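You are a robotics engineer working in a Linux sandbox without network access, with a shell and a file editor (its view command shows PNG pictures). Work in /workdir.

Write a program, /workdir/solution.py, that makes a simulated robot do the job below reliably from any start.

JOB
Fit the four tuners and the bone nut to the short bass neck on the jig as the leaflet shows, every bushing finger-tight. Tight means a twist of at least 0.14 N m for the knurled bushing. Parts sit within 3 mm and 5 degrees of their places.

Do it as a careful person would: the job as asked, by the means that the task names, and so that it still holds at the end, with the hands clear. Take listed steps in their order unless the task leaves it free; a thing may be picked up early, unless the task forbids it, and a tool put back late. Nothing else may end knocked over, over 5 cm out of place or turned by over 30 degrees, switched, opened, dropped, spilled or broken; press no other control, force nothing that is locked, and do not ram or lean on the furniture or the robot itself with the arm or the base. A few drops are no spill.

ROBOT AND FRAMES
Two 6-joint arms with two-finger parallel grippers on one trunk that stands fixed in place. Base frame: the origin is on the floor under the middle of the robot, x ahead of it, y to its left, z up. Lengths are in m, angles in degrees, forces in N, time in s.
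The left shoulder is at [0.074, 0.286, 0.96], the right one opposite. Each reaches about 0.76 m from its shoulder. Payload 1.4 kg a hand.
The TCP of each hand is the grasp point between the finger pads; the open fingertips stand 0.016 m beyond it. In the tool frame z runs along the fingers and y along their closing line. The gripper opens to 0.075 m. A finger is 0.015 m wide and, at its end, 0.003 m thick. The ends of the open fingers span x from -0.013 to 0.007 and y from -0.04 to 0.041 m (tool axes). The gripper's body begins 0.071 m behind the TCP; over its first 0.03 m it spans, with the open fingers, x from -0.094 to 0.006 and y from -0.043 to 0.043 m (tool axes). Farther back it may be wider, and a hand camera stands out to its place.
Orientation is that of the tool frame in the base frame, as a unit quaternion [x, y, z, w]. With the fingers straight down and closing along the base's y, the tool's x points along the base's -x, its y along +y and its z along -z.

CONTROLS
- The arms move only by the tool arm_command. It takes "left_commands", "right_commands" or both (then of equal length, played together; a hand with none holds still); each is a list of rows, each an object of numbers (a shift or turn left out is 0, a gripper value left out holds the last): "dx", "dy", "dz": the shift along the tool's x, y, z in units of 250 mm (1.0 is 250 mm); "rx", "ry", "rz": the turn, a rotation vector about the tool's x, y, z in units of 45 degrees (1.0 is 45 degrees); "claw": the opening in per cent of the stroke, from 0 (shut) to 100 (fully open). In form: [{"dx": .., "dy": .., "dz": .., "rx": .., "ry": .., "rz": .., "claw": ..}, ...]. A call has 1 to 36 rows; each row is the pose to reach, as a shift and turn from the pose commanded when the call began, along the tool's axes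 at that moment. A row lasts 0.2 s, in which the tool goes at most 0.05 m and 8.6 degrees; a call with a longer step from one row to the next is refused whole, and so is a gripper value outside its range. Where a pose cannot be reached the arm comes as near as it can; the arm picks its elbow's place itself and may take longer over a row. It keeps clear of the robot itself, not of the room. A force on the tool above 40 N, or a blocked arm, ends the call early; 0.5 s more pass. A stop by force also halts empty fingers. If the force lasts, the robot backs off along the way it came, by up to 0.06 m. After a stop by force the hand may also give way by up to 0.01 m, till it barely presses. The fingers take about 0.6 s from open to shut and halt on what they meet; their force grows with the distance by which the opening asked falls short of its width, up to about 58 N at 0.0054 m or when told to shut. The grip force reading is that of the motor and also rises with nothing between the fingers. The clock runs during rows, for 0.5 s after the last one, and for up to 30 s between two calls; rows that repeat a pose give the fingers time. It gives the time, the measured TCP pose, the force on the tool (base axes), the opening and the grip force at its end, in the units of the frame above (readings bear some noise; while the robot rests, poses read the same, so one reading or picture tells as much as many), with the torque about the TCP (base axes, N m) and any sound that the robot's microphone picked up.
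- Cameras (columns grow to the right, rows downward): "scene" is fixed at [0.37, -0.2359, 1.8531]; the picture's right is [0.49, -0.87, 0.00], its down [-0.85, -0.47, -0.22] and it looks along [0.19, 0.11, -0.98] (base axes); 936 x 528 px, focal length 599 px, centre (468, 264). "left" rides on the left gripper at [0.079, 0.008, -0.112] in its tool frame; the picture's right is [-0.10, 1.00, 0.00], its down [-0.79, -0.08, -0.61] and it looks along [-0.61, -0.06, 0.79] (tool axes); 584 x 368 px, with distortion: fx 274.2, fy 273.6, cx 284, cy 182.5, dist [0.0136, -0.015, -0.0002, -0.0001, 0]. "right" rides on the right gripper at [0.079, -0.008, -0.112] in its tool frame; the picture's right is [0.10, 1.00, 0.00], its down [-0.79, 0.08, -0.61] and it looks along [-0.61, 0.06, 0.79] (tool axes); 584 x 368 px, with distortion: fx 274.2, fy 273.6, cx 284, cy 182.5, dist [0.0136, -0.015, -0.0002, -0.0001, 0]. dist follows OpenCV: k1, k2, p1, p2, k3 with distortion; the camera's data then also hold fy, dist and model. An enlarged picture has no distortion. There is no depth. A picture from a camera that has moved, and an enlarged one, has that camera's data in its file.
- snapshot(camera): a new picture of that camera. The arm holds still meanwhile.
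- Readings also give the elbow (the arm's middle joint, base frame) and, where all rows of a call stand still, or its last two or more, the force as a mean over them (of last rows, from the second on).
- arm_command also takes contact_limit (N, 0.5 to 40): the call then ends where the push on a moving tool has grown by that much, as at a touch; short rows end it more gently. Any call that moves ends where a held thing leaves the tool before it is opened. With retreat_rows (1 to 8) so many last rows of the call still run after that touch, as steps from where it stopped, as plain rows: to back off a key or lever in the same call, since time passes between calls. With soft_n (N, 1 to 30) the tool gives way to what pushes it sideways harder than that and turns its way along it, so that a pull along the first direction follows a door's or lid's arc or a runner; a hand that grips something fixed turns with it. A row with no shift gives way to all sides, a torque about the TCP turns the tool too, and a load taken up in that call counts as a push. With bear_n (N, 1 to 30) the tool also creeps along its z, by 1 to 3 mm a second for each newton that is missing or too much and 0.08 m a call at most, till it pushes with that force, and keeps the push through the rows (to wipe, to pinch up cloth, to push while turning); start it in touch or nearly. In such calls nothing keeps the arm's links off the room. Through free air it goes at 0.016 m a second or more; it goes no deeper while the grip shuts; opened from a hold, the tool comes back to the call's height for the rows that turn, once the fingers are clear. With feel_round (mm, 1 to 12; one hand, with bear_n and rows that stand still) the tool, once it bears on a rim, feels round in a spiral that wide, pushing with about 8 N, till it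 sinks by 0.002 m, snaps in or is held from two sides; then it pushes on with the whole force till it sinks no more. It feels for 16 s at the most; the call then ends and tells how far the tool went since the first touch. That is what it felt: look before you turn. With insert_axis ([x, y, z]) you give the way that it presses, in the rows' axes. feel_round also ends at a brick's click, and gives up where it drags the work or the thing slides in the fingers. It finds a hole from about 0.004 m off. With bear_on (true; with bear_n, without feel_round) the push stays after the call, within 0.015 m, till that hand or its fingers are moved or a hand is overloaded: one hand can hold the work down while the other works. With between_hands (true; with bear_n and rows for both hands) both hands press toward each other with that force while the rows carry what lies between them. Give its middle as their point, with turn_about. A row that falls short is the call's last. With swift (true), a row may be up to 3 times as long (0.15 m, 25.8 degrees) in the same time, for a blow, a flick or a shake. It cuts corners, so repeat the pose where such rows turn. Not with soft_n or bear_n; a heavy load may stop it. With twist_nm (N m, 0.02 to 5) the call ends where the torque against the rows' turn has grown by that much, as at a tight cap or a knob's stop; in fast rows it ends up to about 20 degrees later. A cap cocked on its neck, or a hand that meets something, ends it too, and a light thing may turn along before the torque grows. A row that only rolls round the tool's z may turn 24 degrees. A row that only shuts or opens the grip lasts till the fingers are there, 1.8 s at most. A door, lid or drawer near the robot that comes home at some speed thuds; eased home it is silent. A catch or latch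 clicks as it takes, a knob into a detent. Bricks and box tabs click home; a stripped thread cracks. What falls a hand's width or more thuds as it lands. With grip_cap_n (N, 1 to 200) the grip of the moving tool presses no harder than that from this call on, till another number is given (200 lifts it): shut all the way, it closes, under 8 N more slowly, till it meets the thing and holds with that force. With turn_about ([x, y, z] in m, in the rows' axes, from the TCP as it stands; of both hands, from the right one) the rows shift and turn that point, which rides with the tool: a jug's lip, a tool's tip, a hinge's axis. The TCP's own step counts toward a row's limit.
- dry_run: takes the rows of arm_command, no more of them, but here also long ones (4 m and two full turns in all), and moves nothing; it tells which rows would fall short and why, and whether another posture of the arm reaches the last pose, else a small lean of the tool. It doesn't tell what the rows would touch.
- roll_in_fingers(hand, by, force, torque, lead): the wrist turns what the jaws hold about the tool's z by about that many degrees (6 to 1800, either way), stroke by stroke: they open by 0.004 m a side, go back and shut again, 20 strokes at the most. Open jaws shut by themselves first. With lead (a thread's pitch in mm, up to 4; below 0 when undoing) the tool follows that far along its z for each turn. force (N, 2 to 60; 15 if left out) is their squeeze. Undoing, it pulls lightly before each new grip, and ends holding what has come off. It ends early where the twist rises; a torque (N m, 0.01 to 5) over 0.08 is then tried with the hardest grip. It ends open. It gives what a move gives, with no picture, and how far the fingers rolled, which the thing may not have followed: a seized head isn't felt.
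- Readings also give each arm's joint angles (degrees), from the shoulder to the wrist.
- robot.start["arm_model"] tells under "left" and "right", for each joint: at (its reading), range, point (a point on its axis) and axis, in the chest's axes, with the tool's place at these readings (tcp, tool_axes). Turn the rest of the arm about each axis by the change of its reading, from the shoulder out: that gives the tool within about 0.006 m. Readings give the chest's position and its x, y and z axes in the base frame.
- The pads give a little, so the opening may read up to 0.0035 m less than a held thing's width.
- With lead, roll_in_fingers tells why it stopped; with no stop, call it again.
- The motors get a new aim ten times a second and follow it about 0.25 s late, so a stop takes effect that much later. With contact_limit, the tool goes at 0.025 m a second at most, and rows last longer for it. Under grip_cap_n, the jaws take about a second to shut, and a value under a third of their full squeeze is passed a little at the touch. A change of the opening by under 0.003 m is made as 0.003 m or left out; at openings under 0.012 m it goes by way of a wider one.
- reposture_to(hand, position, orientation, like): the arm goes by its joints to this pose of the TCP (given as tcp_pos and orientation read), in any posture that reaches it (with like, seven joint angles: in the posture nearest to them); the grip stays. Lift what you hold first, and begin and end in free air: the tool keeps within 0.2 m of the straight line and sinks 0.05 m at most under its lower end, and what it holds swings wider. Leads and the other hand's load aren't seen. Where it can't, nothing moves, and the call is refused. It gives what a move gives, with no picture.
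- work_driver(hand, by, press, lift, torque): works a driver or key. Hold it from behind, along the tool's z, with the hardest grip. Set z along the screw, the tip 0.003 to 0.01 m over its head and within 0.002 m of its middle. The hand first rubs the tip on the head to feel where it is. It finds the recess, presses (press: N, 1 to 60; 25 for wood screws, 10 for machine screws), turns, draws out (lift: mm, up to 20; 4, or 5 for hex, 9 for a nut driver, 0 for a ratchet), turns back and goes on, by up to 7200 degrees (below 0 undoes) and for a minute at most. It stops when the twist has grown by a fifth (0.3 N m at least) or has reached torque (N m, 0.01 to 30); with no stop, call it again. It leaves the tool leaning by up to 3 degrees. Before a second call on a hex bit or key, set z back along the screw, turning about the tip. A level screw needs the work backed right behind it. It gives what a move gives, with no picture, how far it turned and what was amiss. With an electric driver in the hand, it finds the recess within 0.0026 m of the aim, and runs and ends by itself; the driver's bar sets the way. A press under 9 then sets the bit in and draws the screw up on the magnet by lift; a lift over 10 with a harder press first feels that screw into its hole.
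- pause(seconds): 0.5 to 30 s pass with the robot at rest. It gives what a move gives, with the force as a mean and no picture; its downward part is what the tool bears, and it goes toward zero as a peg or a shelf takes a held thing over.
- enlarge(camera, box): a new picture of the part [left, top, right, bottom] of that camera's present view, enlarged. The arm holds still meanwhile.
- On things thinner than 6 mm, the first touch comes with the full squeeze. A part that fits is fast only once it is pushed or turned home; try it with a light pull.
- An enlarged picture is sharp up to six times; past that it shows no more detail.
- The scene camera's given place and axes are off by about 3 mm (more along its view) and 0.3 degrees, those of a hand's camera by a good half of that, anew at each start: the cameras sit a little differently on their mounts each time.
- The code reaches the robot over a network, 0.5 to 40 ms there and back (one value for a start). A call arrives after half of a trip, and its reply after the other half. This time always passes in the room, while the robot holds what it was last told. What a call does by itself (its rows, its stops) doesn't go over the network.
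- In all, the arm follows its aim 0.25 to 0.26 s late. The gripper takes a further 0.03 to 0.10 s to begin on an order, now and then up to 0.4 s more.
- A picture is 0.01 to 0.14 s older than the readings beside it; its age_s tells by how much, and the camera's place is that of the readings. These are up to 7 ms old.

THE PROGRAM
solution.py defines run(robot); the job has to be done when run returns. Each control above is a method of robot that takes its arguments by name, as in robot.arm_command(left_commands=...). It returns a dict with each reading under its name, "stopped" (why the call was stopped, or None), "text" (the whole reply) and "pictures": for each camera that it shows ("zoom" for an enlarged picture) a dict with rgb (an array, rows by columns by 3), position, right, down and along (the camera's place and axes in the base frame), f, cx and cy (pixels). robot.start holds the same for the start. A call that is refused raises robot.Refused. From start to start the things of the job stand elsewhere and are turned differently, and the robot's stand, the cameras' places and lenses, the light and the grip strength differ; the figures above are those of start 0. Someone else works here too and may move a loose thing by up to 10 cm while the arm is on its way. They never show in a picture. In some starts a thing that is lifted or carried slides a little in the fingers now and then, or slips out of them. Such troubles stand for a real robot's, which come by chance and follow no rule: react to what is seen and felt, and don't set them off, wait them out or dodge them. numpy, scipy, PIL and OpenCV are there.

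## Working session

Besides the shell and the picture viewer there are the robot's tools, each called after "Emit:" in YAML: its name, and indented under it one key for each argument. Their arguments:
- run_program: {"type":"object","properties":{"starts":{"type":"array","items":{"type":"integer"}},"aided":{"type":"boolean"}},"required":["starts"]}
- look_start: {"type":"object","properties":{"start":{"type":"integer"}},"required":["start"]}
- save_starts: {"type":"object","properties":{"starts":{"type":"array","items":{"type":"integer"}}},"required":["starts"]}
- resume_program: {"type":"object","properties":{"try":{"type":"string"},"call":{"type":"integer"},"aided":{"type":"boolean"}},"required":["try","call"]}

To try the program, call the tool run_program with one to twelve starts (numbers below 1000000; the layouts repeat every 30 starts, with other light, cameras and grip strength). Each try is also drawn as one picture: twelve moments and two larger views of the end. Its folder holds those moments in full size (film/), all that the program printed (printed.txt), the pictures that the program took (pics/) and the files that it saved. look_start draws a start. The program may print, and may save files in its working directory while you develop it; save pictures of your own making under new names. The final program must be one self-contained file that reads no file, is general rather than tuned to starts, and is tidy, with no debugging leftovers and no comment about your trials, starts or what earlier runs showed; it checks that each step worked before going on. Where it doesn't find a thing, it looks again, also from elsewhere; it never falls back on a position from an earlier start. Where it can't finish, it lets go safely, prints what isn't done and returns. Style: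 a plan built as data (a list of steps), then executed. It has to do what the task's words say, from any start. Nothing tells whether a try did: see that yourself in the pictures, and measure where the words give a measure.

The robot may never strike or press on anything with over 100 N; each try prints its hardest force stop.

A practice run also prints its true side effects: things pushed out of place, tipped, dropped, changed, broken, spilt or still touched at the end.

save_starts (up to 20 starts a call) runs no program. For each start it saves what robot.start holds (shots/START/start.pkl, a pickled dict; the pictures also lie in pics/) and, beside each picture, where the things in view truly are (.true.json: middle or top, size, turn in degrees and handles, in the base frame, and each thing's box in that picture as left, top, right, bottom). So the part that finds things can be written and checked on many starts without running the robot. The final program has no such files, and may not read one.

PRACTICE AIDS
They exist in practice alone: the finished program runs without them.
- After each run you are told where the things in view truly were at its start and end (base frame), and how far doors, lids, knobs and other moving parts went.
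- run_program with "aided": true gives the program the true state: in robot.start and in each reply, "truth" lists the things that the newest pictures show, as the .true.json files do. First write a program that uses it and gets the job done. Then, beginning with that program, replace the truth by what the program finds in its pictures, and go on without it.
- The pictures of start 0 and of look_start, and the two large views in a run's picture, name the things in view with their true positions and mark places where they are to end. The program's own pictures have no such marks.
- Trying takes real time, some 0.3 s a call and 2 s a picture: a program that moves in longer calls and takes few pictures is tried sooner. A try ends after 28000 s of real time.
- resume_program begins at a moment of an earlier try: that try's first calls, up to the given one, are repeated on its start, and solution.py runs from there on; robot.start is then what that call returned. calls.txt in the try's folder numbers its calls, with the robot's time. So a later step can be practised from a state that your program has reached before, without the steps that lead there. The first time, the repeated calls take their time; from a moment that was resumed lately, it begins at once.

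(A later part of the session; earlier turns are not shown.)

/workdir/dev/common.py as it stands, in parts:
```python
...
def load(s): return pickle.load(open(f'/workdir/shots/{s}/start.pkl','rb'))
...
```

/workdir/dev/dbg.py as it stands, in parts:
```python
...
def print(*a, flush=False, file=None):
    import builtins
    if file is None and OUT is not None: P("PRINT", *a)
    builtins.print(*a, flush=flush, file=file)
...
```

```bash
cd /workdir; cat src/60_moves.py src/90_plan.py; sed -n '/^def fit_nut/,$p' src/70_rings.py
```

```text
# ---------------------------------------------------------------- taking and placing

HOVER = 0.006
FACE, TIPS, THREADS = CORK_TOP + HEAD_FACE, BOARD + POST_TOP, BOARD + THREAD_TOP

# For each kind: where the first one goes on the jig, and how far off it may be seen there (mm).
SEATS = {
    "tuner": ((0, 0, BOARD), (3, 3, 3)),
    "neck": ((0, 0, CORK_TOP), (3, 3, 3)),
    "washer": ((0, 0, FACE), (3, 3, 6)),
    "bushing": ((0, 0, THREADS - 2.5), (3, 3, 6)),
    "nut": ((NECK_AXIS, SLOT, CORK_TOP + SLOT_FLOOR), (2.1, 1.3, 3)),
}

# Where a part is tried, one after the other (mm ahead and aside); the camera tells distance least well.
GROPING = ((-0.2, 0), (-2.2, 0), (1.8, 0), (-4.2, 0), (-1, 0.9), (-1, -0.9), (-6, 0), (3.5, 0))
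NUT_GROPING = ((0.4, 0), (0.4, 0.4), (0.4, -0.4), (-0.4, 0), (1.2, 0), (0.4, 1), (0.4, -1), (-1, 0), (1.8, 0))


def seat(cell, kind, index):
    return cell.jig.pose @ shift(*np.multiply(SEATS[kind][0], MM)) @ shift(y=-PITCH * MM * index)


def locate(cell, arm, part):
    """Corrects a loose part's pose from the hand's camera; a washer on the rest's ridge goes with the rest."""
    ridge = BENCH + RIDGE * MM
    rest = [t for t in cell.loose if t.kind == "rest" or (t.kind == "washer" and abs(t.place[2] - ridge) < 0.3 * MM)]
    sigma = spread(3, 0, 0, 1 if part in rest else 4 * (part.kind in PERIOD))
    return cell.refit(arm, [cell.look(arm)], rest if part in rest else [part], sigma) > 0.3


def shut(arm, hold):
    """Closes the fingers and tells whether they are as far apart as the part is wide."""
    arm.fingers(max(hold.width - 7, 0) * MM, 6, grip_cap_n=hold.force)
    return -3.5 < arm.width / MM - hold.width < 1.5


def reach(cell, arm, part, grip):
    """Brings the open fingers round a part; where trims do not get there, they come down on it from above."""
    def height():
        return -arm.miss(part.pose @ grip, PAD)[0][2]

    arm.rise(0.004 - height())
    locate(cell, arm, part)
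    if arm.settle(part.pose @ grip, spread(1.2, 0.9, 1.5, 1.5), tries=8) < 8:
        return True
    for _ in range(3):
        arm.rise(0.01)
        locate(cell, arm, part)
        arm.settle(part.pose @ grip, spread(1.2, 3, 1.5, 1.5), hover=0.009)
        arm.press(height())
        if height() > 0.0015:
            arm.bear(height() + 0.001)
        if (np.abs(arm.miss(part.pose @ grip, PAD)[0]) < spread(3, 2.5, 3, 3)).all():
            return True
    return False


def take(cell, part, leg):
    """Closes the fingers on a loose part and lifts it."""
    arm, grip = leg.arm, leg.grip
    cell.missed.append(part.pose @ grip)
    cell.travel(arm, arm.lifted(arm.solve(part.pose @ grip), 0.045), width=leg.hold.opening * MM)
    if not locate(cell, arm, part):
        raise Setback(f"the {part.kind} is not where it was")
    arm.settle(arm.pose(arm.lifted(arm.solve(part.pose @ grip), 0.045)), spread(2.5, 10, 2, 2))
    if not reach(cell, arm, part, grip):
        raise Setback(f"the hand does not get to the {part.kind}")
    if leg.hold.flush:
        arm.press(0.002 - arm.miss(part.pose @ grip, PAD)[0][2])
    if not shut(arm, leg.hold):
        raise Setback(f"the fingers missed the {part.kind}")
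    if leg.hold.squares:
        squaring = np.r_[0, 0, 0, np.cross((part.pose @ grip)[:3, 1], arm.pose()[:3, 1])]
        part.pose = motion(squaring, part.place) @ part.pose
    cell.missed.pop()
    cell.loose.remove(part)
    arm.hold(part, MASS.get(part.kind.split()[0], 0.0))
    arm.rise(0.02)


def inspect(cell, arm, anchors=None):
    """Looks where the hand is, and how the part sits in it."""
    part = arm.held
    if not arm.holding():
        raise Setback(f"the {part.kind} has slipped out of the fingers")
    views, sigma = [cell.look(arm, anchors)], spread(1, 2, 2, 3 * (part.kind == "tuner"))
    if cell.refit(arm, views, [part], sigma) < 0.3:
        cell.refit(arm, views, [part], 3 * sigma, 0.45)


def hand_for(arm, leg, height, ahead=0.0, aside=0.0):
    """The hand's pose that has the held part that high over its goal, and off it ahead of the hand and aside."""
    across = (leg.goal @ leg.grip)[:3, 1]
    move = np.r_[ahead * np.cross(across, (0, 0, 1)) + aside * across + (0, 0, height), -leg.tilt * DEG * across]
    return motion(move, leg.goal[:3, 3]) @ leg.goal @ inverse(arm.grip)


def over_goal(arm, leg):
    return arm.held.place[2] - leg.goal[2, 3]


def line_up(cell, arm, leg, entry, tolerance, offset):
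    """Looks and trims till a press will take the held part through its place's entry, that high over the goal."""
    steps = []
    for wider in (1, 1.2, 1.4, 1.6):
        inspect(cell, arm, list(cell.fitted.values()))
        steps.append(arm.settle(hand_for(arm, leg, entry, *offset), wider * tolerance, arm.grip[:3, 3], HOVER))
        if steps.count(TRIMS) > 1:
            raise Setback(f"something keeps the {arm.held.kind} from its place")
        if not steps[-1]:
            return


def has_sunk(cell, arm, leg, height):
    """Whether the held part is less than that high over its goal, at once or after some coaxing.

    The nut is swayed into its slot, along which nothing centres it; the other parts are pushed harder.
    A tuner is also twisted, since the fingers hide its key, and with it how it is turned.
    """
    kind = arm.held.kind
    coaxing = [(arm.sway, 3 * SIDEWAYS) if kind == "nut" else (arm.bear, 0.008)] + [(arm.twist, 7)] * (kind == "tuner")
    while True:
        inspect(cell, arm, list(cell.fitted.values()))
        if over_goal(arm, leg) < height:
            off = apply(inverse(leg.goal), arm.held.place)
            return abs(off[0]) < 0.0013 if kind == "nut" else np.hypot(*off[:2]) < 0.009
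        if not coaxing:
            return False
        move, amount = coaxing.pop(0)
        move(amount)


def insert(cell, arm, leg, entry, depth, tolerance, offsets=GROPING):
    """Carries the held part over its place and presses it in through the entry, by that depth."""
    cell.travel(arm, arm.lifted(arm.solve(hand_for(arm, leg, entry)), 0.024))
    for offset in np.multiply(offsets, MM):
        line_up(cell, arm, leg, entry, tolerance, offset)
        arm.press(over_goal(arm, leg) - entry + depth, 0.004)
        if has_sunk(cell, arm, leg, entry - 0.55 * depth):
            return
        arm.rise(0.008 + max(entry - over_goal(arm, leg), 0))
    raise Setback(f"the {arm.held.kind} does not go into its place")


def let_go(arm, width):
    """Stops pushing, and bearing a load, and opens the fingers."""
    way, arm.load = DOWN * (not arm.laden), NO_LOAD
    arm.send([arm.aim_for(arm.q, way)], hold=1)
    part, arm.held = arm.held, None
    arm.fingers(width * MM)
    return part


def accept(cell, part, index):
    """Counts a part as fitted if it is in its seat."""
    place = seat(cell, part.kind, index)
    off = gap(part.pose, place)
    if (np.abs(off[:3]) < np.multiply(SEATS[part.kind][1], MM)).all() and np.linalg.norm(off[3:]) < 4 * DEG:
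        cell.loose.remove(part)
        part.pose, cell.fitted[part.kind, index] = place, part
    return part not in cell.loose


def is_bone(view, nut, neck):
    """Whether a nut is paler than the head; the floor of the empty slot has much the same outline."""
    spots = [apply(nut.pose, (0, 0, NUT_HIGH * MM)), apply(neck.pose, (-0.03, -0.15, HEAD_FACE * MM))]
    nut_blue, head_blue = view.colours(view.project(spots)[None], 2.0)[0, :, 2]
    return nut_blue > 1.35 * head_blue


def check_seat(cell, kind, index):
    """Looks from above whether a part sits in its seat; one that is only close to it stays loose."""
    part, anchor = Thing(kind, seat(cell, kind, index)), cell.fitted.get(("neck", 0), cell.jig)
    others = [t for t in cell.fitted.values() if t is not anchor] + [GROUND]
    view = cell.clear_view(part.place, anchor, others + [part])
    moves = grid(part.place, part.pose[:3, :3], (0.012, 0.004, 0, 0, 0, 0), (0.5 * MM,) * 6)
    fit = best_fit([view], [part], others + [anchor], part.place, spread(6, 0, 0, 2), moves, 2.5)
    cell.loose = [t for t in cell.loose if t.kind != kind or np.linalg.norm(t.place - part.place) > 0.02]
    if fit.quality < 0.47 or (kind == "nut" and not is_bone(view, part.moved(fit.move), anchor)):
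        return False
    cell.loose.append(part.moved(fit.move))
    return accept(cell, cell.loose[-1], index)


def leave_fitted(cell, leg, index, height):
    """Lets go of the held part and lifts the hand; its camera, or else the scene's, has to show the part seated."""
    part = let_go(leg.arm, leg.hold.release)
    part.pose = seat(cell, part.kind, index)
    cell.loose.append(part)
    leg.arm.rise(height)
    if part.kind != "nut":
        with contextlib.suppress(Setback):
            views = [cell.look(leg.arm, list(cell.fitted.values()))]
            sigma = spread(1, SEATS[part.kind][1][2] / 3, 1, 2 * (part.kind in PERIOD))
            if cell.refit(leg.arm, views, [part], sigma) > 0.35 and accept(cell, part, index):
                return
    if not check_seat(cell, part.kind, index):
        raise Setback(f"the {part.kind} does not sit in its place")


def withdraw(arm):
    """Draws the open fingers back along themselves, and lifts the hand."""
    arm.line(arm.pose() @ shift(z=-0.02))
    arm.rise(0.03)


def set_down(cell, arm, goal):
    """Puts the held part down, upright, at a free place."""
    cell.travel(arm, arm.lifted(arm.solve(goal @ inverse(arm.grip)), 0.02))
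    with contextlib.suppress(Setback):
        inspect(cell, arm)
    arm.settle(goal @ inverse(arm.grip), spread(1.5, 15, 2, 4), arm.grip[:3, 3], 0.015, 5)
    arm.press(arm.held.place[2] - goal[2, 3], 0.002)
    part = let_go(arm, arm.width / MM + 16)
    part.pose = standing(*part.place[:2], heading(part.pose), goal[2, 3] - BENCH)
    cell.loose.append(part)
    withdraw(arm)


def choose(cell, parts, goal):
    """The first of the parts that can be brought toward the goal, and its next carry."""
    for part in parts:
        leg = Planner(cell, part).leg(goal)
        if leg.cost < np.inf:
            return part, leg
    raise Setback(f"no arm can take the {parts[0].kind} where it has to go")


def fetch(cell, kind, goal):
    """Has an arm take a loose part of that kind, in a grip with which it can be fitted at the goal."""
    parts = cell.loose_parts(kind, goal)
    for _ in range(4):
        part, leg = choose(cell, parts, goal)
        if not cell.take_turn(leg.arm):
            part, leg = choose(cell, parts, goal)
            cell.take_turn(leg.arm)
        take(cell, part, leg)
        if leg.last:
            return leg.arm, leg
        set_down(cell, leg.arm, leg.goal)
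        parts = [part]
    raise Setback(f"no grip was found for the {kind}")


def stand_up(cell, part):
    """Takes a part that has fallen over and sets it down upright."""
    arm, leg = fetch(cell, part.kind, Planner(cell, part).upright_goal())
    upright = TIPPED[part.kind]
    arm.held, arm.grip = Thing(part.kind.split()[0], part.pose @ upright), arm.grip @ upright
    leg.goal, leg.grip = leg.goal @ upright, inverse(upright) @ leg.grip
    arm.taken_from = hand_for(arm, leg, 0) @ arm.grip
    set_down(cell, arm, arm.taken_from)


def fit_tuner(cell, index):
    arm, leg = fetch(cell, "tuner", seat(cell, "tuner", index))
    insert(cell, arm, leg, (RIM - BOARD) * MM, (RIM - BOARD) * MM, spread(0.75, 3.5, 1.5, 1.2))
    leave_fitted(cell, leg, index, 0.04)
# ---------------------------------------------------------------- the plan

Step = collections.namedtuple("Step", "name action index fits")
POSTS = range(4)
PLAN = ([Step(f"tuner {i + 1} in its pocket", fit_tuner, i, "tuner") for i in POSTS]
        + [Step("the neck over the posts", fit_neck, 0, "neck"),
           Step("the neck in line", functools.partial(align_neck, limit=0.003), 0, None)]
        + [Step(f"washer {i + 1} on its post", fit_washer, i, "washer") for i in POSTS]
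        + [step for i in POSTS for step in (Step(f"bushing {i + 1} on its post", fit_bushing, i, "bushing"),
                                            Step(f"bushing {i + 1} tight", tighten, i, None))]
        + [Step("the nut in its slot", fit_nut, 0, "nut"), Step("the neck still in line", align_neck, 0, None)])
TRIES = 8


def stand_down(cell, arm):
    """Frees a hand after a setback: what it still holds goes back where it came from."""
    if arm.aim is not None and arm.holding():
        set_down(cell, arm, arm.taken_from)
    elif arm.aim is not None and np.abs(arm.q - FOLDED).max() > 5:
        let_go(arm, min(arm.width / MM + 12, STROKE / MM))
        withdraw(arm)
    if arm.aim is not None:
        arm.find_aim()
    cell.park(arm)


def take_stock(cell, step):
    """Frees the hands and looks for everything anew, first in the seat that the step is to fill."""
    for arm in cell.arms:
        stand_down(cell, arm)
    cell.loose = []
    if cell.fitted and step.fits:
        check_seat(cell, step.fits, step.index)
    cell.survey(step.fits if cell.fitted else None)
    for _ in range(3):
        for part in [part for part in cell.loose if part.kind in TIPPED]:
            stand_up(cell, part)
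            cell.loose.pop()
            cell.survey(step.fits)


def carry_out(cell, step):
    """Does a step, and tries again after a setback."""
    for attempt in range(TRIES):
        try:
            if attempt or not cell.fitted:
                take_stock(cell, step)
            if (step.fits, step.index) not in cell.fitted:
                step.action(cell, step.index)
            return True
        except (Setback, cell.robot.Refused) as trouble:
            print(f"{step.name}: {trouble}")
    return False


def run(robot):
    cell = Cell(robot)
    left = list(itertools.dropwhile(lambda step: carry_out(cell, step), PLAN))
    for arm in 3 * cell.arms:
        with contextlib.suppress(Setback, robot.Refused):
            stand_down(cell, arm)
    print("Not done: " + "; ".join(step.name for step in left) if left else "The job is done.")
def fit_nut(cell, index):
    depth, tolerance = (FRETBOARD - SLOT_FLOOR) * MM, np.array([1.0 * MM, 0.4 * MM, 3.5 * MM, 2 * DEG, 2 * DEG, DEG])
    arm, leg = fetch(cell, "nut", seat(cell, "nut", index))
    insert(cell, arm, leg, depth, depth, tolerance, NUT_GROPING)
    leave_fitted(cell, leg, index, 0.02)
```

```bash
cd /workdir; for s in 22 52 82 112 24 54 84 114; do echo == $s; python - <<EOF
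import json
d=json.load(open('shots/$s/pics/000_scene.true.json'))
d=d if isinstance(d,list) else d.get('things',d)
for t in d:
    print({k:v for k,v in t.items() if k not in ('box','handles')})
EOF
done 2>&1 | cut -c1-200 | grep -v -i "tuner\|washer\"\|bushing"
```

```text
== 22
{'name': 'short bass neck', 'centre': [0.556, 0.138, 0.754], 'size': [0.583, 0.07, 0.029], 'yaw': 90.0, 'tilt': 0, 'foot_top_z': [0.74, 0.769]}
{'name': 'bone nut', 'centre': [0.492, -0.191, 0.745], 'size': [0.005, 0.038, 0.011], 'yaw': -92.0, 'tilt': 0, 'foot_top_z': [0.74, 0.751]}
{'name': 'washer', 'centre': [0.449, 0.117, 0.756], 'size': [0.024, 0.024, 0.002], 'yaw': -89.0, 'tilt': 0, 'foot_top_z': [0.755, 0.757]}
{'name': 'washer', 'centre': [0.45, 0.069, 0.756], 'size': [0.024, 0.024, 0.002], 'yaw': -89.0, 'tilt': 0, 'foot_top_z': [0.755, 0.757]}
{'name': 'washer', 'centre': [0.45, 0.021, 0.756], 'size': [0.024, 0.024, 0.002], 'yaw': -89.0, 'tilt': 0, 'foot_top_z': [0.755, 0.757]}
{'name': 'washer', 'centre': [0.451, -0.027, 0.756], 'size': [0.024, 0.024, 0.002], 'yaw': -89.0, 'tilt': 0, 'foot_top_z': [0.755, 0.757]}
{'name': 'valve', 'centre': [0.518, -0.445, 0.793], 'size': [0.032, 0.032, 0.091], 'yaw': -90.0, 'tilt': 0, 'foot_top_z': [0.748, 0.838]}
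{'name': 'valve holder', 'centre': [0.518, -0.445, 0.751], 'size': [0.06, 0.06, 0.022], 'yaw': -90.0, 'tilt': 0, 'foot_top_z': [0.74, 0.762]}
== 52
{'name': 'short bass neck', 'centre': [0.556, 0.138, 0.754], 'size': [0.583, 0.07, 0.029], 'yaw': 90.0, 'tilt': 0, 'foot_top_z': [0.74, 0.769]}
{'name': 'bone nut', 'centre': [0.492, -0.191, 0.745], 'size': [0.005, 0.038, 0.011], 'yaw': -92.0, 'tilt': 0, 'foot_top_z': [0.74, 0.751]}
{'name': 'washer', 'centre': [0.449, 0.117, 0.756], 'size': [0.024, 0.024, 0.002], 'yaw': -89.0, 'tilt': 0, 'foot_top_z': [0.755, 0.757]}
{'name': 'washer', 'centre': [0.45, 0.069, 0.756], 'size': [0.024, 0.024, 0.002], 'yaw': -89.0, 'tilt': 0, 'foot_top_z': [0.755, 0.757]}
{'name': 'washer', 'centre': [0.45, 0.021, 0.756], 'size': [0.024, 0.024, 0.002], 'yaw': -89.0, 'tilt': 0, 'foot_top_z': [0.755, 0.757]}
{'name': 'washer', 'centre': [0.451, -0.027, 0.756], 'size': [0.024, 0.024, 0.002], 'yaw': -89.0, 'tilt': 0, 'foot_top_z': [0.755, 0.757]}
{'name': 'valve', 'centre': [0.518, -0.445, 0.793], 'size': [0.032, 0.032, 0.091], 'yaw': -90.0, 'tilt': 0, 'foot_top_z': [0.748, 0.838]}
{'name': 'valve holder', 'centre': [0.518, -0.445, 0.751], 'size': [0.06, 0.06, 0.022], 'yaw': -90.0, 'tilt': 0, 'foot_top_z': [0.74, 0.762]}
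== 82
{'name': 'short bass neck', 'centre': [0.556, 0.138, 0.754], 'size': [0.583, 0.07, 0.029], 'yaw': 90.0, 'tilt': 0, 'foot_top_z': [0.74, 0.769]}
{'name': 'bone nut', 'centre': [0.492, -0.191, 0.745], 'size': [0.005, 0.038, 0.011], 'yaw': -92.0, 'tilt': 0, 'foot_top_z': [0.74, 0.751]}
{'name': 'washer', 'centre': [0.449, 0.117, 0.756], 'size': [0.024, 0.024, 0.002], 'yaw': -89.0, 'tilt': 0, 'foot_top_z': [0.755, 0.757]}
{'name': 'washer', 'centre': [0.45, 0.069, 0.756], 'size': [0.024, 0.024, 0.002], 'yaw': -89.0, 'tilt': 0, 'foot_top_z': [0.755, 0.757]}
{'name': 'washer', 'centre': [0.45, 0.021, 0.756], 'size': [0.024, 0.024, 0.002], 'yaw': -89.0, 'tilt': 0, 'foot_top_z': [0.755, 0.757]}
{'name': 'washer', 'centre': [0.451, -0.027, 0.756], 'size': [0.024, 0.024, 0.002], 'yaw': -89.0, 'tilt': 0, 'foot_top_z': [0.755, 0.757]}
{'name': 'valve', 'centre': [0.518, -0.445, 0.793], 'size': [0.032, 0.032, 0.091], 'yaw': -90.0, 'tilt': 0, 'foot_top_z': [0.748, 0.838]}
{'name': 'valve holder', 'centre': [0.518, -0.445, 0.751], 'size': [0.06, 0.06, 0.022], 'yaw': -90.0, 'tilt': 0, 'foot_top_z': [0.74, 0.762]}
== 112
{'name': 'short bass neck', 'centre': [0.556, 0.138, 0.754], 'size': [0.583, 0.07, 0.029], 'yaw': 90.0, 'tilt': 0, 'foot_top_z': [0.74, 0.769]}
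{'name': 'bone nut', 'centre': [0.492, -0.191, 0.745], 'size': [0.005, 0.038, 0.011], 'yaw': -92.0, 'tilt': 0, 'foot_top_z': [0.74, 0.751]}
{'name': 'washer', 'centre': [0.449, 0.117, 0.756], 'size': [0.024, 0.024, 0.002], 'yaw': -89.0, 'tilt': 0, 'foot_top_z': [0.755, 0.757]}
{'name': 'washer', 'centre': [0.45, 0.069, 0.756], 'size': [0.024, 0.024, 0.002], 'yaw': -89.0, 'tilt': 0, 'foot_top_z': [0.755, 0.757]}
{'name': 'washer', 'centre': [0.45, 0.021, 0.756], 'size': [0.024, 0.024, 0.002], 'yaw': -89.0, 'tilt': 0, 'foot_top_z': [0.755, 0.757]}
{'name': 'washer', 'centre': [0.451, -0.027, 0.756], 'size': [0.024, 0.024, 0.002], 'yaw': -89.0, 'tilt': 0, 'foot_top_z': [0.755, 0.757]}
{'name': 'valve', 'centre': [0.518, -0.445, 0.793], 'size': [0.032, 0.032, 0.091], 'yaw': -90.0, 'tilt': 0, 'foot_top_z': [0.748, 0.838]}
{'name': 'valve holder', 'centre': [0.518, -0.445, 0.751], 'size': [0.06, 0.06, 0.022], 'yaw': -90.0, 'tilt': 0, 'foot_top_z': [0.74, 0.762]}
== 24
{'name': 'short bass neck', 'centre': [0.58, 0.047, 0.755], 'size': [0.583, 0.07, 0.029], 'yaw': -93.0, 'tilt': 0, 'foot_top_z': [0.74, 0.769]}
{'name': 'bone nut', 'centre': [0.408, -0.055, 0.745], 'size': [0.005, 0.038, 0.011], 'yaw': 0.0, 'tilt': 0, 'foot_top_z': [0.74, 0.751]}
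{'name': 'washer', 'centre': [0.483, -0.01, 0.756], 'size': [0.024, 0.024, 0.002], 'yaw': -90.0, 'tilt': 0, 'foot_top_z': [0.755, 0.757]}
{'name': 'washer', 'centre': [0.483, -0.058, 0.756], 'size': [0.024, 0.024, 0.002], 'yaw': -90.0, 'tilt': 0, 'foot_top_z': [0.755, 0.757]}
{'name': 'washer', 'centre': [0.483, -0.106, 0.756], 'size': [0.024, 0.024, 0.002], 'yaw': -90.0, 'tilt': 0, 'foot_top_z': [0.755, 0.757]}
{'name': 'washer', 'centre': [0.483, -0.154, 0.756], 'size': [0.024, 0.024, 0.002], 'yaw': -90.0, 'tilt': 0, 'foot_top_z': [0.755, 0.757]}
{'name': 'washer rest', 'centre': [0.483, -0.11, 0.747], 'size': [0.25, 0.044, 0.015], 'yaw': -90.0, 'tilt': 0, 'foot_top_z': [0.74, 0.755]}
== 54
{'name': 'short bass neck', 'centre': [0.58, 0.047, 0.755], 'size': [0.583, 0.07, 0.029], 'yaw': -93.0, 'tilt': 0, 'foot_top_z': [0.74, 0.769]}
{'name': 'bone nut', 'centre': [0.408, -0.055, 0.745], 'size': [0.005, 0.038, 0.011], 'yaw': 0.0, 'tilt': 0, 'foot_top_z': [0.74, 0.751]}
{'name': 'washer', 'centre': [0.483, -0.01, 0.756], 'size': [0.024, 0.024, 0.002], 'yaw': -90.0, 'tilt': 0, 'foot_top_z': [0.755, 0.757]}
{'name': 'washer', 'centre': [0.483, -0.058, 0.756], 'size': [0.024, 0.024, 0.002], 'yaw': -90.0, 'tilt': 0, 'foot_top_z': [0.755, 0.757]}
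{'name': 'washer', 'centre': [0.483, -0.106, 0.756], 'size': [0.024, 0.024, 0.002], 'yaw': -90.0, 'tilt': 0, 'foot_top_z': [0.755, 0.757]}
{'name': 'washer', 'centre': [0.483, -0.154, 0.756], 'size': [0.024, 0.024, 0.002], 'yaw': -90.0, 'tilt': 0, 'foot_top_z': [0.755, 0.757]}
{'name': 'washer rest', 'centre': [0.483, -0.11, 0.747], 'size': [0.25, 0.044, 0.015], 'yaw': -90.0, 'tilt': 0, 'foot_top_z': [0.74, 0.755]}
== 84
{'name': 'short bass neck', 'centre': [0.58, 0.047, 0.755], 'size': [0.583, 0.07, 0.029], 'yaw': -93.0, 'tilt': 0, 'foot_top_z': [0.74, 0.769]}
{'name': 'bone nut', 'centre': [0.408, -0.055, 0.745], 'size': [0.005, 0.038, 0.011], 'yaw': 0.0, 'tilt': 0, 'foot_top_z': [0.74, 0.751]}
{'name': 'washer', 'centre': [0.483, -0.01, 0.756], 'size': [0.024, 0.024, 0.002], 'yaw': -90.0, 'tilt': 0, 'foot_top_z': [0.755, 0.757]}
{'name': 'washer', 'centre': [0.483, -0.058, 0.756], 'size': [0.024, 0.024, 0.002], 'yaw': -90.0, 'tilt': 0, 'foot_top_z': [0.755, 0.757]}
{'name': 'washer', 'centre': [0.483, -0.106, 0.756], 'size': [0.024, 0.024, 0.002], 'yaw': -90.0, 'tilt': 0, 'foot_top_z': [0.755, 0.757]}
{'name': 'washer', 'centre': [0.483, -0.154, 0.756], 'size': [0.024, 0.024, 0.002], 'yaw': -90.0, 'tilt': 0, 'foot_top_z': [0.755, 0.757]}
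{'name': 'washer rest', 'centre': [0.483, -0.11, 0.747], 'size': [0.25, 0.044, 0.015], 'yaw': -90.0, 'tilt': 0, 'foot_top_z': [0.74, 0.755]}
== 114
{'name': 'short bass neck', 'centre': [0.58, 0.047, 0.755], 'size': [0.583, 0.07, 0.029], 'yaw': -93.0, 'tilt': 0, 'foot_top_z': [0.74, 0.769]}
{'name': 'bone nut', 'centre': [0.408, -0.055, 0.745], 'size': [0.005, 0.038, 0.011], 'yaw': 0.0, 'tilt': 0, 'foot_top_z': [0.74, 0.751]}
{'name': 'washer', 'centre': [0.483, -0.01, 0.756], 'size': [0.024, 0.024, 0.002], 'yaw': -90.0, 'tilt': 0, 'foot_top_z': [0.755, 0.757]}
{'name': 'washer', 'centre': [0.483, -0.058, 0.756], 'size': [0.024, 0.024, 0.002], 'yaw': -90.0, 'tilt': 0, 'foot_top_z': [0.755, 0.757]}
{'name': 'washer', 'centre': [0.483, -0.106, 0.756], 'size': [0.024, 0.024, 0.002], 'yaw': -90.0, 'tilt': 0, 'foot_top_z': [0.755, 0.757]}
{'name': 'washer', 'centre': [0.483, -0.154, 0.756], 'size': [0.024, 0.024, 0.002], 'yaw': -90.0, 'tilt': 0, 'foot_top_z': [0.755, 0.757]}
{'name': 'washer rest', 'centre': [0.483, -0.11, 0.747], 'size': [0.25, 0.044, 0.015], 'yaw': -90.0, 'tilt': 0, 'foot_top_z': [0.74, 0.755]}
```

View /workdir/shots/22/pics/000_scene.png

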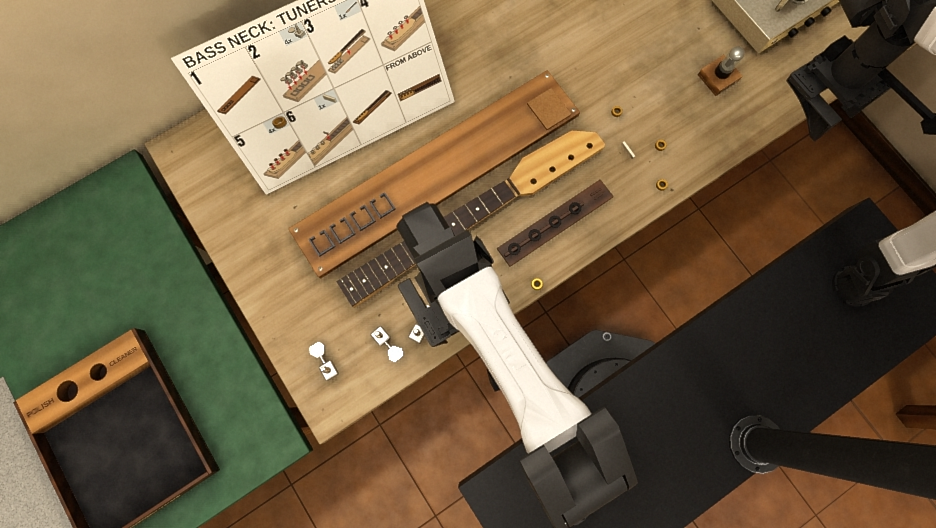

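View /workdir/shots/24/pics/000_scene.png

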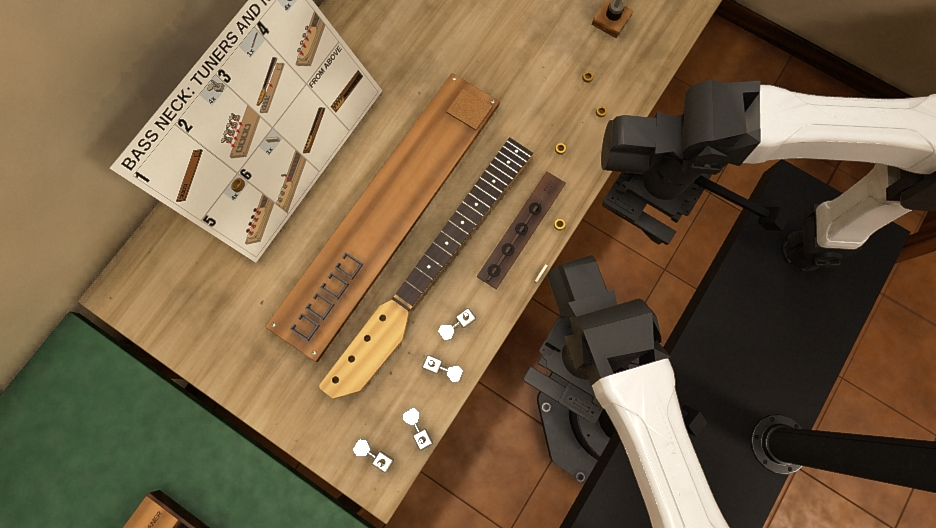

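```bash
cd /workdir; cat src/30_arm.py
```

```text
# ---------------------------------------------------------------- the arms (joints in degrees)

UPPER_ARM, FOREARM, CRANK, WRIST, HAND, TCP_OFFSET = 0.264, 0.2522, 13.76, 0.0739, 0.1664, 0.044
LEAST_BEND, BEND = 10, np.array([0, -0.49, 1, -0.51, 0, 0])
LIMITS = np.array([[-148, -88, CRANK + LEAST_BEND, -88, 2, -118], [173, 118, 175, 88, 178, 118]])
FOLDED = np.array([-120.0, 8, 96, 61, 90, 0])
STIFFNESS = np.array([80.0, 80, 80, 10, 10, 10]) * DEG
BACKLASH = np.array([0.11, 0.06, 0.01, 0.02, 0.09, 0.05])
SCATTER = np.array([0.12, 0.22, 0.4, 0.25, 0.15, 0.14])
MOST_BIAS = np.array([0.15, 0.25, 0, 0.3, 0.15, 0.15])
LEAST_STEP = np.array([0.15, 0.45, 0.5, 0.2, 0.15, 0.15])
JOINT_SETS = [np.flatnonzero(chosen) for chosen in itertools.product((0, 1), repeat=6)][1:]
TRIMS = 14
STROKE = 0.075
PAD = np.array([2.0, 0.0, 10.3]) * MM
NO_LOAD = (0.0, (0, 0, 0))
DOWN, SIDEWAYS = np.eye(6)[[1, 4]]

# An arm that rests further than this behind its aim counts as blocked.  Under a heavy load, the
# joints that are to stay are therefore left to their friction.
MOST_LEAD, EASED = np.array([0.06, 9 * DEG]), np.array([0, 0.7, 0.7, 0.7, 0, 0])

# What the filter learns: joint offsets, the shoulder's pose, two link lengths, the give of three
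# joints under gravity, a rest that holds only near the present posture, and a shift of the tool.
ERROR_START = np.r_[np.zeros(6), 2 * MM, 0, -3 * MM, 0, -0.7 * DEG, 0, 0, 0, 0.06, 0, 0.24, np.zeros(9)]
ERROR_SPREAD = np.r_[0.6, 0.8, 0.6, 3.2, 1.6, 2.2, spread(6, 2, 0.35, 0.15), MM, MM,
                     0.04, 0.1, 0.2, spread(0.8, 0.8, 0.17, 0.17), 3.5 * MM, 1.5 * MM, 2 * MM]
LOCAL, TOOL_SHIFT = slice(17, 23), slice(23, 26)
UPRIGHT = np.array([0.0, 30, 90, 60, 90, 0])


def shoulder(side):
    return np.array([0.06, -0.3 * side, 0.96])


def chain(side, q, longer=(0.0, 0.0)):
    """The tool's pose, and each joint's axis with a point on it; side is 1 for the right arm."""
    swing = shift(*shoulder(side)) @ turn("z", side * q[0])
    pitches = np.array([q[1], q[1] + q[2] - CRANK, q[1] + q[2] + q[3]]) * DEG
    lengths = np.array([UPPER_ARM + longer[0], FOREARM + longer[1], WRIST])
    local = np.zeros((6, 3))
    local[2:5, 0], local[2:5, 2] = (lengths * np.sin(pitches)).cumsum(), (lengths * np.cos(pitches)).cumsum()
    local[1:, 0] += 0.02
    local[5] = local[4]
    wrist = swing @ shift(*local[4]) @ turn("y", pitches[2] / DEG) @ turn("x", side * (q[4] - 90))
    axes = np.array([(0, 0, side), *[swing[:3, 1]] * 3, side * wrist[:3, 0], side * wrist[:3, 2]])
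    return wrist @ turn("z", side * q[5]) @ shift(TCP_OFFSET, 0, HAND), axes, apply(swing, local)


def joints_for(side, pose):
    """The joint angles for a pose of the tool; the elbow comes out straight where it is too far."""
    wrist = apply(pose, (-TCP_OFFSET, 0, -HAND)) - shoulder(side)
    swing = np.arctan2(wrist[1], wrist[0]) / DEG
    local = turn("z", -swing) @ pose
    across, pitch = np.arcsin(np.clip(-local[1, 2], -1, 1)), np.arctan2(local[0, 2], local[2, 2]) % (2 * np.pi)
    roll = heading(turn("x", -across / DEG) @ turn("y", -pitch / DEG) @ local)
    out, up = np.hypot(*wrist[:2]) - 0.02 - WRIST * np.sin(pitch), wrist[2] - WRIST * np.cos(pitch)
    bend = np.arccos(np.clip((out ** 2 + up ** 2 - UPPER_ARM ** 2 - FOREARM ** 2)
                             / (2 * UPPER_ARM * FOREARM), -1, 1))
    lift = np.arctan2(out, up) - np.arctan2(FOREARM * np.sin(bend), UPPER_ARM + FOREARM * np.cos(bend))
    return np.array([side * swing, lift / DEG, bend / DEG + CRANK, (pitch - lift - bend) / DEG - CRANK,
                     side * across / DEG + 90, side * roll])


def jacobian(side, q, point=(0, 0, 0)):
    """The shift of a point that rides with the tool, and the tool's turn, for one degree of each joint."""
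    tool, axes, points = chain(side, q)
    return np.vstack([np.cross(axes, apply(tool, point) - points).T, axes.T]) * DEG


def damped(slope, miss, damping):
    """The damped least-squares step that makes up for a miss."""
    return slope.T @ np.linalg.solve(slope @ slope.T + damping ** 2 * np.eye(len(miss)), miss)


def gravity(side, q, load=NO_LOAD):
    """The torques on the joints from the arm's own weight, and from a load (kg, place in tool axes)."""
    tool, axes, points = chain(side, q)
    places = np.vstack([points[2:5], apply(tool, [(-0.041, 0, -0.11), load[1]])])
    lever = places[:, None] - points
    torques = 9.81 * (axes[:, 1] * lever[..., 0] - axes[:, 0] * lever[..., 1])
    carried = np.arange(6) <= np.array([[1], [2], [3], [5]])
    return np.array([1.1, 0.68, 0.22, 1.0]) @ (torques[:4] * carried), load[0] * torques[4]


def room(q):
    """How many degrees the joints keep from their limits."""
    return min((q - LIMITS[0]).min(), (LIMITS[1] - q).min())


class Arm:
    """One arm: where it truly is, and moves that allow for its friction.

    aim holds what the joints were last told; after a halt that is known only roughly, and the arm
    is adrift.  q holds their readings plus the nudge, and is what postures are planned in.
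    pose() gives the hand's place among the things, as learned from pictures.
    """

    def __init__(self, robot, name):
        self.robot, self.name, self.side = robot, name, 1 if name == "right" else -1
        self.errors, self.doubt = ERROR_START.copy(), np.diag(ERROR_SPREAD ** 2)
        self.q = self.reading = self.aim = self.mount = self.held = self.grip = self.taken_from = self.held_width = None
        self.play, self.bias, self.bias_doubt = np.zeros(6), np.zeros(6), np.full(6, 0.01)
        self.load, self.adrift, self.offset_slope = NO_LOAD, True, jacobian(self.side, UPRIGHT)[:3]
        self.read(robot.start)
        self.last_seen_at = self.q

    def read(self, reply):
        rounded = np.delete(reply[self.name + "_joint angles"], 2)
        miss = reply[self.name + "_tcp_pos"] - chain(self.side, rounded)[0][:3, 3]
        self.reading = rounded + damped(jacobian(self.side, rounded)[:3], miss, 0.0035)
        q = self.reading + self.nudge(self.reading)
        if self.q is not None:
            step = q - self.q
            self.play = np.clip(self.play - step * (np.abs(step) > 0.07), -BACKLASH, BACKLASH)
        self.q, self.width = q, reply[self.name + "_grip_width"]
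        self.force, self.moment = (np.array(reply[self.name + key]) for key in ("_ft_force", "_moment"))
        if self.held:
            self.held.pose = self.pose() @ self.grip

    # ---- where the hand is

    def nudge(self, reading, errors=None):
        """How far the joints stand from a reading, so that their offsets hardly shift an upright tool.

        It grows as the elbow straightens, and follows the reading by about a degree a row.
        """
        errors = self.errors if errors is None else errors
        twist = np.r_[errors[TOOL_SHIFT] - self.offset_slope @ errors[:6], 0, 0, 0]
        return damped(jacobian(self.side, reading), twist, 0.01 * DEG)

    def lost_bend(self, q):
        """The square of the least bend that the nudge leaves the elbow; below zero where it straightens it."""
        return 4 * self.nudge(q)[2] * (q[2] - CRANK)

    def reachable(self, q):
        """The posture within the joints' limits; where the elbow would be too straight, the hand falls short."""
        for _ in range(3):
            q = q + max(CRANK + np.sqrt(LEAST_BEND ** 2 + max(self.lost_bend(q), 0)) - q[2], 0) * BEND
        return np.clip(q, *LIMITS)

    def reading_for(self, q):
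        reading = q = self.reachable(q)
        for _ in range(3):
            elbow = (q[2] + CRANK + np.sqrt(max((q[2] - CRANK) ** 2 - self.lost_bend(reading), 0))) / 2
            reading = q - self.nudge(reading + (elbow - reading[2]) * BEND)
        return reading

    def pose(self, q=None, errors=None):
        if q is None:
            q = self.q if errors is None else self.reading + self.nudge(self.reading, errors)
        errors = self.errors if errors is None else errors
        bent = q + errors[:6] + self.play
        bent[1:4] += errors[14:17] * sum(gravity(self.side, q, self.load))[1:4]
        tool = motion(errors[6:12], shoulder(self.side)) @ chain(self.side, bent, errors[12:14])[0]
        return motion(errors[LOCAL], tool[:3, 3]) @ tool

    def solve(self, pose, rounds=3):
        """The posture in which the hand is at that pose."""
        q = joints_for(self.side, pose)
        for _ in range(rounds):
            q = joints_for(self.side, chain(self.side, q)[0] @ inverse(self.pose(q)) @ pose)
        return q

    def eye(self):
        """The camera's pose, how it depends on the errors, and its covariance."""
        fade = np.ones(len(self.errors))
        fade[LOCAL] = np.exp(-np.sqrt(np.sum((self.q - self.last_seen_at) ** 2) + 9) / 50)
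        self.last_seen_at = self.q
        self.errors = ERROR_START + fade * (self.errors - ERROR_START)
        self.doubt = self.doubt * np.outer(fade, fade) + np.diag((1 - fade ** 2) * ERROR_SPREAD ** 2)
        eye = self.pose() @ self.mount
        slope = np.stack([gap(self.pose(errors=self.errors + 0.01 * step) @ self.mount, eye) / (0.01 * step.sum())
                          for step in np.diag(ERROR_SPREAD)], 1)
        return eye, slope, slope @ self.doubt @ slope.T

    def learn(self, slope, miss, information):
        """Takes in how far the camera was found from where it was thought to be."""
        noise = slope @ self.doubt @ slope.T + np.diag(spread(0.25, 0.25, 0.05, 0.05) ** 2)
        gain = self.doubt @ slope.T @ information @ np.linalg.inv(noise @ information + np.eye(6))
        self.errors = self.errors + gain @ miss
        self.doubt = self.doubt - gain @ slope @ self.doubt
        self.q = self.reading + self.nudge(self.reading)
        if self.held:
            self.held.pose = self.pose() @ self.grip

    def hold(self, part, mass, middle=(0, 0, 0)):
        """Notes that the fingers have shut on a part, which has brought it to their middle."""
        self.held, self.grip = part, inverse(self.pose()) @ part.pose
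        self.taken_from, self.held_width = part.pose, self.width
        self.grip[1, 3] -= apply(self.grip, middle)[1]
        self.load = (mass, apply(self.grip, middle))
        part.pose = self.pose() @ self.grip

    def holding(self):
        return self.held is not None and abs(self.width - self.held_width) < min(0.5 * self.held_width, 0.005)

    @property
    def laden(self):
        return self.load[0] > 0.2

    # ---- moves

    def lead(self, q, way):
        """How far the joints' aim has to lead so that they come to rest at q, each going that way or not at all."""
        own, load = gravity(self.side, q, self.load)
        torque, way = np.abs(own + load), np.where(way == 0, EASED * self.laden, way)
        ahead = np.array([0.22, 0.25, 0.6, 0.42, 0.6, 0.5]) + np.array([0, 0.085, 0, 0.42, 0.4, 0]) * torque
        behind = np.array([0.22, 0.0, 0.82, 0.35, 0.6, 0.5]) + np.array([0, 0.148, 0, 0.62, 0.4, 0]) * torque
        return self.bias - load / STIFFNESS + (ahead - behind) / 2 + way * (ahead + behind) / 2

    def aim_for(self, q, way):
        return self.reading_for(q) + self.lead(q, way)

    def rows_between(self, start, end, pace):
        """The tool's poses from one aim to another, close enough for a row each and for the nudge to keep up."""
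        count = 1
        while True:
            aims = np.linspace(start, end, count + 1)
            poses = [chain(self.side, aim)[0] for aim in aims]
            gaps = np.array([gap(b, a) for a, b in zip(poses, poses[1:])]).reshape(-1, 2, 3)
            nudges = np.abs(np.diff([[*self.nudge(aim), 100 / (aim[2] - CRANK)] for aim in aims], axis=0))
            excess = max((np.linalg.norm(gaps, axis=2) / (0.049, 8.4 * DEG)).max() / pace,
                         (nudges[:, :6].max(1) + nudges[:, 6]).max() / 1.1)
            if excess < 1:
                return poses[1:]
            count = int(count * excess) + 1

    def send(self, aims, width=None, hold=2, pace=1.0, wait=0, **options):
        """Goes through the aims, in as many rows as the limits of a row ask for."""
        poses, last = [chain(self.side, self.aim)[0]] * (1 + wait), self.aim
        for aim in aims:
            aim = np.clip(aim, *LIMITS)
            poses, last = poses + self.rows_between(last, aim, pace), aim
        poses += poses[-1:] * hold
        self.aim = last
        for first in range(0, len(poses) - 1, 36):
            rows = []
            for pose in poses[first + 1:first + 37]:
                twist = gap(inverse(poses[first]) @ pose, np.eye(4)) / np.repeat([0.25, 45 * DEG], 3)
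                rows.append(dict(zip(("dx", "dy", "dz", "rx", "ry", "rz"), twist.tolist())))
                if width is not None:
                    rows[-1]["claw"] = float(np.clip(100 * width / STROKE, 0, 100))
            reply = self.robot.arm_command(**{self.name + "_commands": rows}, **options)
            self.read(reply)
            if reply["stopped"]:
                self.aim, self.adrift = self.reading, True
                raise Halt(f"the {self.name} arm was stopped: {reply['stopped']}")

    def reposture(self, q):
        """Goes to a posture by the robot's own means, after which its aim is known again."""
        tool = chain(self.side, q)[0]
        self.read(self.robot.reposture_to(
            hand=self.name, position=tool[:3, 3].tolist(), like=np.insert(q, 2, 0).tolist(),
            orientation=Rotation.from_matrix(tool[:3, :3]).as_quat().tolist()))
        self.aim, self.adrift = np.array(q, float), False

    def find_aim(self):
        """Ends being adrift; the hand has to be in free air."""
        if self.adrift:
            self.reposture(np.clip(self.aim_for(self.q, 0), LIMITS[0] + 1, LIMITS[1] - 1))

    def aims_along(self, path):
        aims = []
        for start, end in zip([self.q] + list(path), path):
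            way = np.sign(end - start) * (np.abs(end - start) > 0.12)
            if np.abs(end - start).max() > 12:
                aims.append(self.aim_for(start + (end - start) * 3 / np.abs(end - start).max(), way))
            if way.any():
                pieces = int(abs(end[2] - start[2]) / 25) + 1
                aims += [self.aim_for(q, way) for q in np.linspace(start, end, pieces + 1)[1:]]
        return aims

    def follow(self, path, **options):
        """Goes through the postures of a path."""
        aims = self.aims_along(path)
        self.send(aims + (aims[-1:] + [self.aim_for(path[-1], 0)]) * self.laden, **options)

    def line(self, target, pace=0.4, **options):
        """Goes straight to a pose."""
        start = self.pose()
        way = gap(target, start)
        count = int(max(np.linalg.norm(way[:3]) / 0.015, np.linalg.norm(way[3:]) / (6 * DEG))) + 1
        self.follow([self.solve(motion(way * share, start[:3, 3]) @ start)
                     for share in np.arange(1, count + 1) / count], pace=pace, **options)

    def lifted(self, q, height, joints=(1, 3)):
        """The posture with the pads that much higher, by the shoulder and the wrist alone."""
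        q, goal = np.array(q, float), apply(chain(self.side, q)[0], PAD) + (0, 0, height)
        rows = slice(2 if len(joints) == 1 else 0, 3)
        for _ in range(3):
            miss = goal - apply(chain(self.side, q)[0], PAD)
            q[list(joints)] += np.linalg.lstsq(jacobian(self.side, q, PAD)[rows, joints], miss[rows], rcond=None)[0]
        return q

    def rise(self, height, **options):
        """Goes straight up or down, while the joints that land least exactly stay stuck."""
        count = int(abs(height) / 0.012) + 1
        self.follow([self.lifted(self.q, height * (i + 1) / count) for i in range(count)], **options)

    def press(self, depth, push=0.0):
        """Lowers the hand by the shoulder alone, which then pushes as if to go further by push."""
        self.send([self.aim_for(self.q, 0)] + [self.aim_for(self.lifted(self.q, -share * (depth + push), (1,)), DOWN)
                                               for share in np.linspace(0, 1, 5)])

    def bear(self, push):
        """After a move down, has the shoulder push as if to go further by that much."""
        self.send([self.aim + self.lifted(self.q, -push, (1,)) - self.q])

    def sway(self, change):
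        """While the shoulder pushes, has some joints draw the hand slowly to either side."""
        self.send([self.aim + side * change for side in (1, -1, 0)], pace=0.05)

    def twist(self, angle):
        """While the shoulder pushes, turns the held part to and fro about the upright."""
        self.sway(damped(jacobian(self.side, self.q, self.grip[:3, 3]), angle * DEG * np.eye(6)[5], 0.02 * DEG))

    def step(self, change):
        """Turns some joints a little and leaves the others stuck."""
        way, start = np.sign(change), self.q
        goal = start + (self.play + change + way * BACKLASH) * np.abs(way)
        lead = self.lead(goal, way)
        further = way * (way * (self.aim - self.reading - (goal - start + lead)) + 0.18).clip(0)
        expected = self.reading_for(goal) + further
        self.send([expected + lead])
        moved = way * (self.q - start) > 0.1
        gain = moved * self.bias_doubt / (self.bias_doubt + SCATTER ** 2)
        self.bias = (self.bias + gain * (expected - self.reading).clip(-1, 1)).clip(-MOST_BIAS, MOST_BIAS)
        self.bias_doubt = (1 - gain) * self.bias_doubt + 0.02 * SCATTER ** 2

    def miss(self, target, point, hover=None):
        """How far a point of the hand is from its target, and how the joints change that.

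        With hover, the hand should stand that much higher, on the arc along which press() goes.
        """
        miss, slope = gap(target @ shift(*point), self.pose() @ shift(*point)), jacobian(self.side, self.q, point)
        if hover is None:
            return miss, slope
        shear = np.eye(6)
        shear[:, 2] = -slope[:, 1] / slope[2, 1]
        shear[2, 2] = 1
        return shear @ miss + hover * np.eye(6)[2], shear @ slope

    def overreach(self, change):
        """How much a step would leave the laden arm too far behind its aim."""
        if not self.laden:
            return 0.0
        lag = jacobian(self.side, self.q) @ self.lead(self.q, np.sign(change))
        return max((np.linalg.norm(lag.reshape(2, 3), axis=1) / MOST_LEAD).max() - 1, 0) ** 2

    def settle(self, target, tolerance, point=PAD, hover=None, tries=TRIMS):
        """Trims the hand's pose, by the joints that land most exactly and ever less strictly.

        It tells how many steps that took.
        """
        for steps in range(tries):
            miss, slope = self.miss(target, point, hover)
            miss, slope = miss / tolerance, slope / tolerance[:, None]
            if np.abs(miss).max() < max(1, 0.7 + 0.1 * steps):
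                return steps
            options = []
            for joints in JOINT_SETS:
                some, change = slope[:, joints], np.zeros(6)
                change[joints] = damped(some, miss, 0.14)
                change[joints] = np.copysign(np.abs(change).clip(LEAST_STEP, 6), change)[joints]
                rest = np.abs(miss - slope @ change)
                cost = 4 * np.sum((rest - 0.5).clip(0) ** 2) + 0.3 * rest @ rest + 2000 * self.overreach(change)
                options.append((cost + 0.15 * np.sum((some * SCATTER[joints]) ** 2), change))
            self.step(min(options, key=lambda option: option[0])[1])
        return tries

    def fingers(self, width, hold=3, **options):
        self.send([self.aim], width, hold, **options)
```

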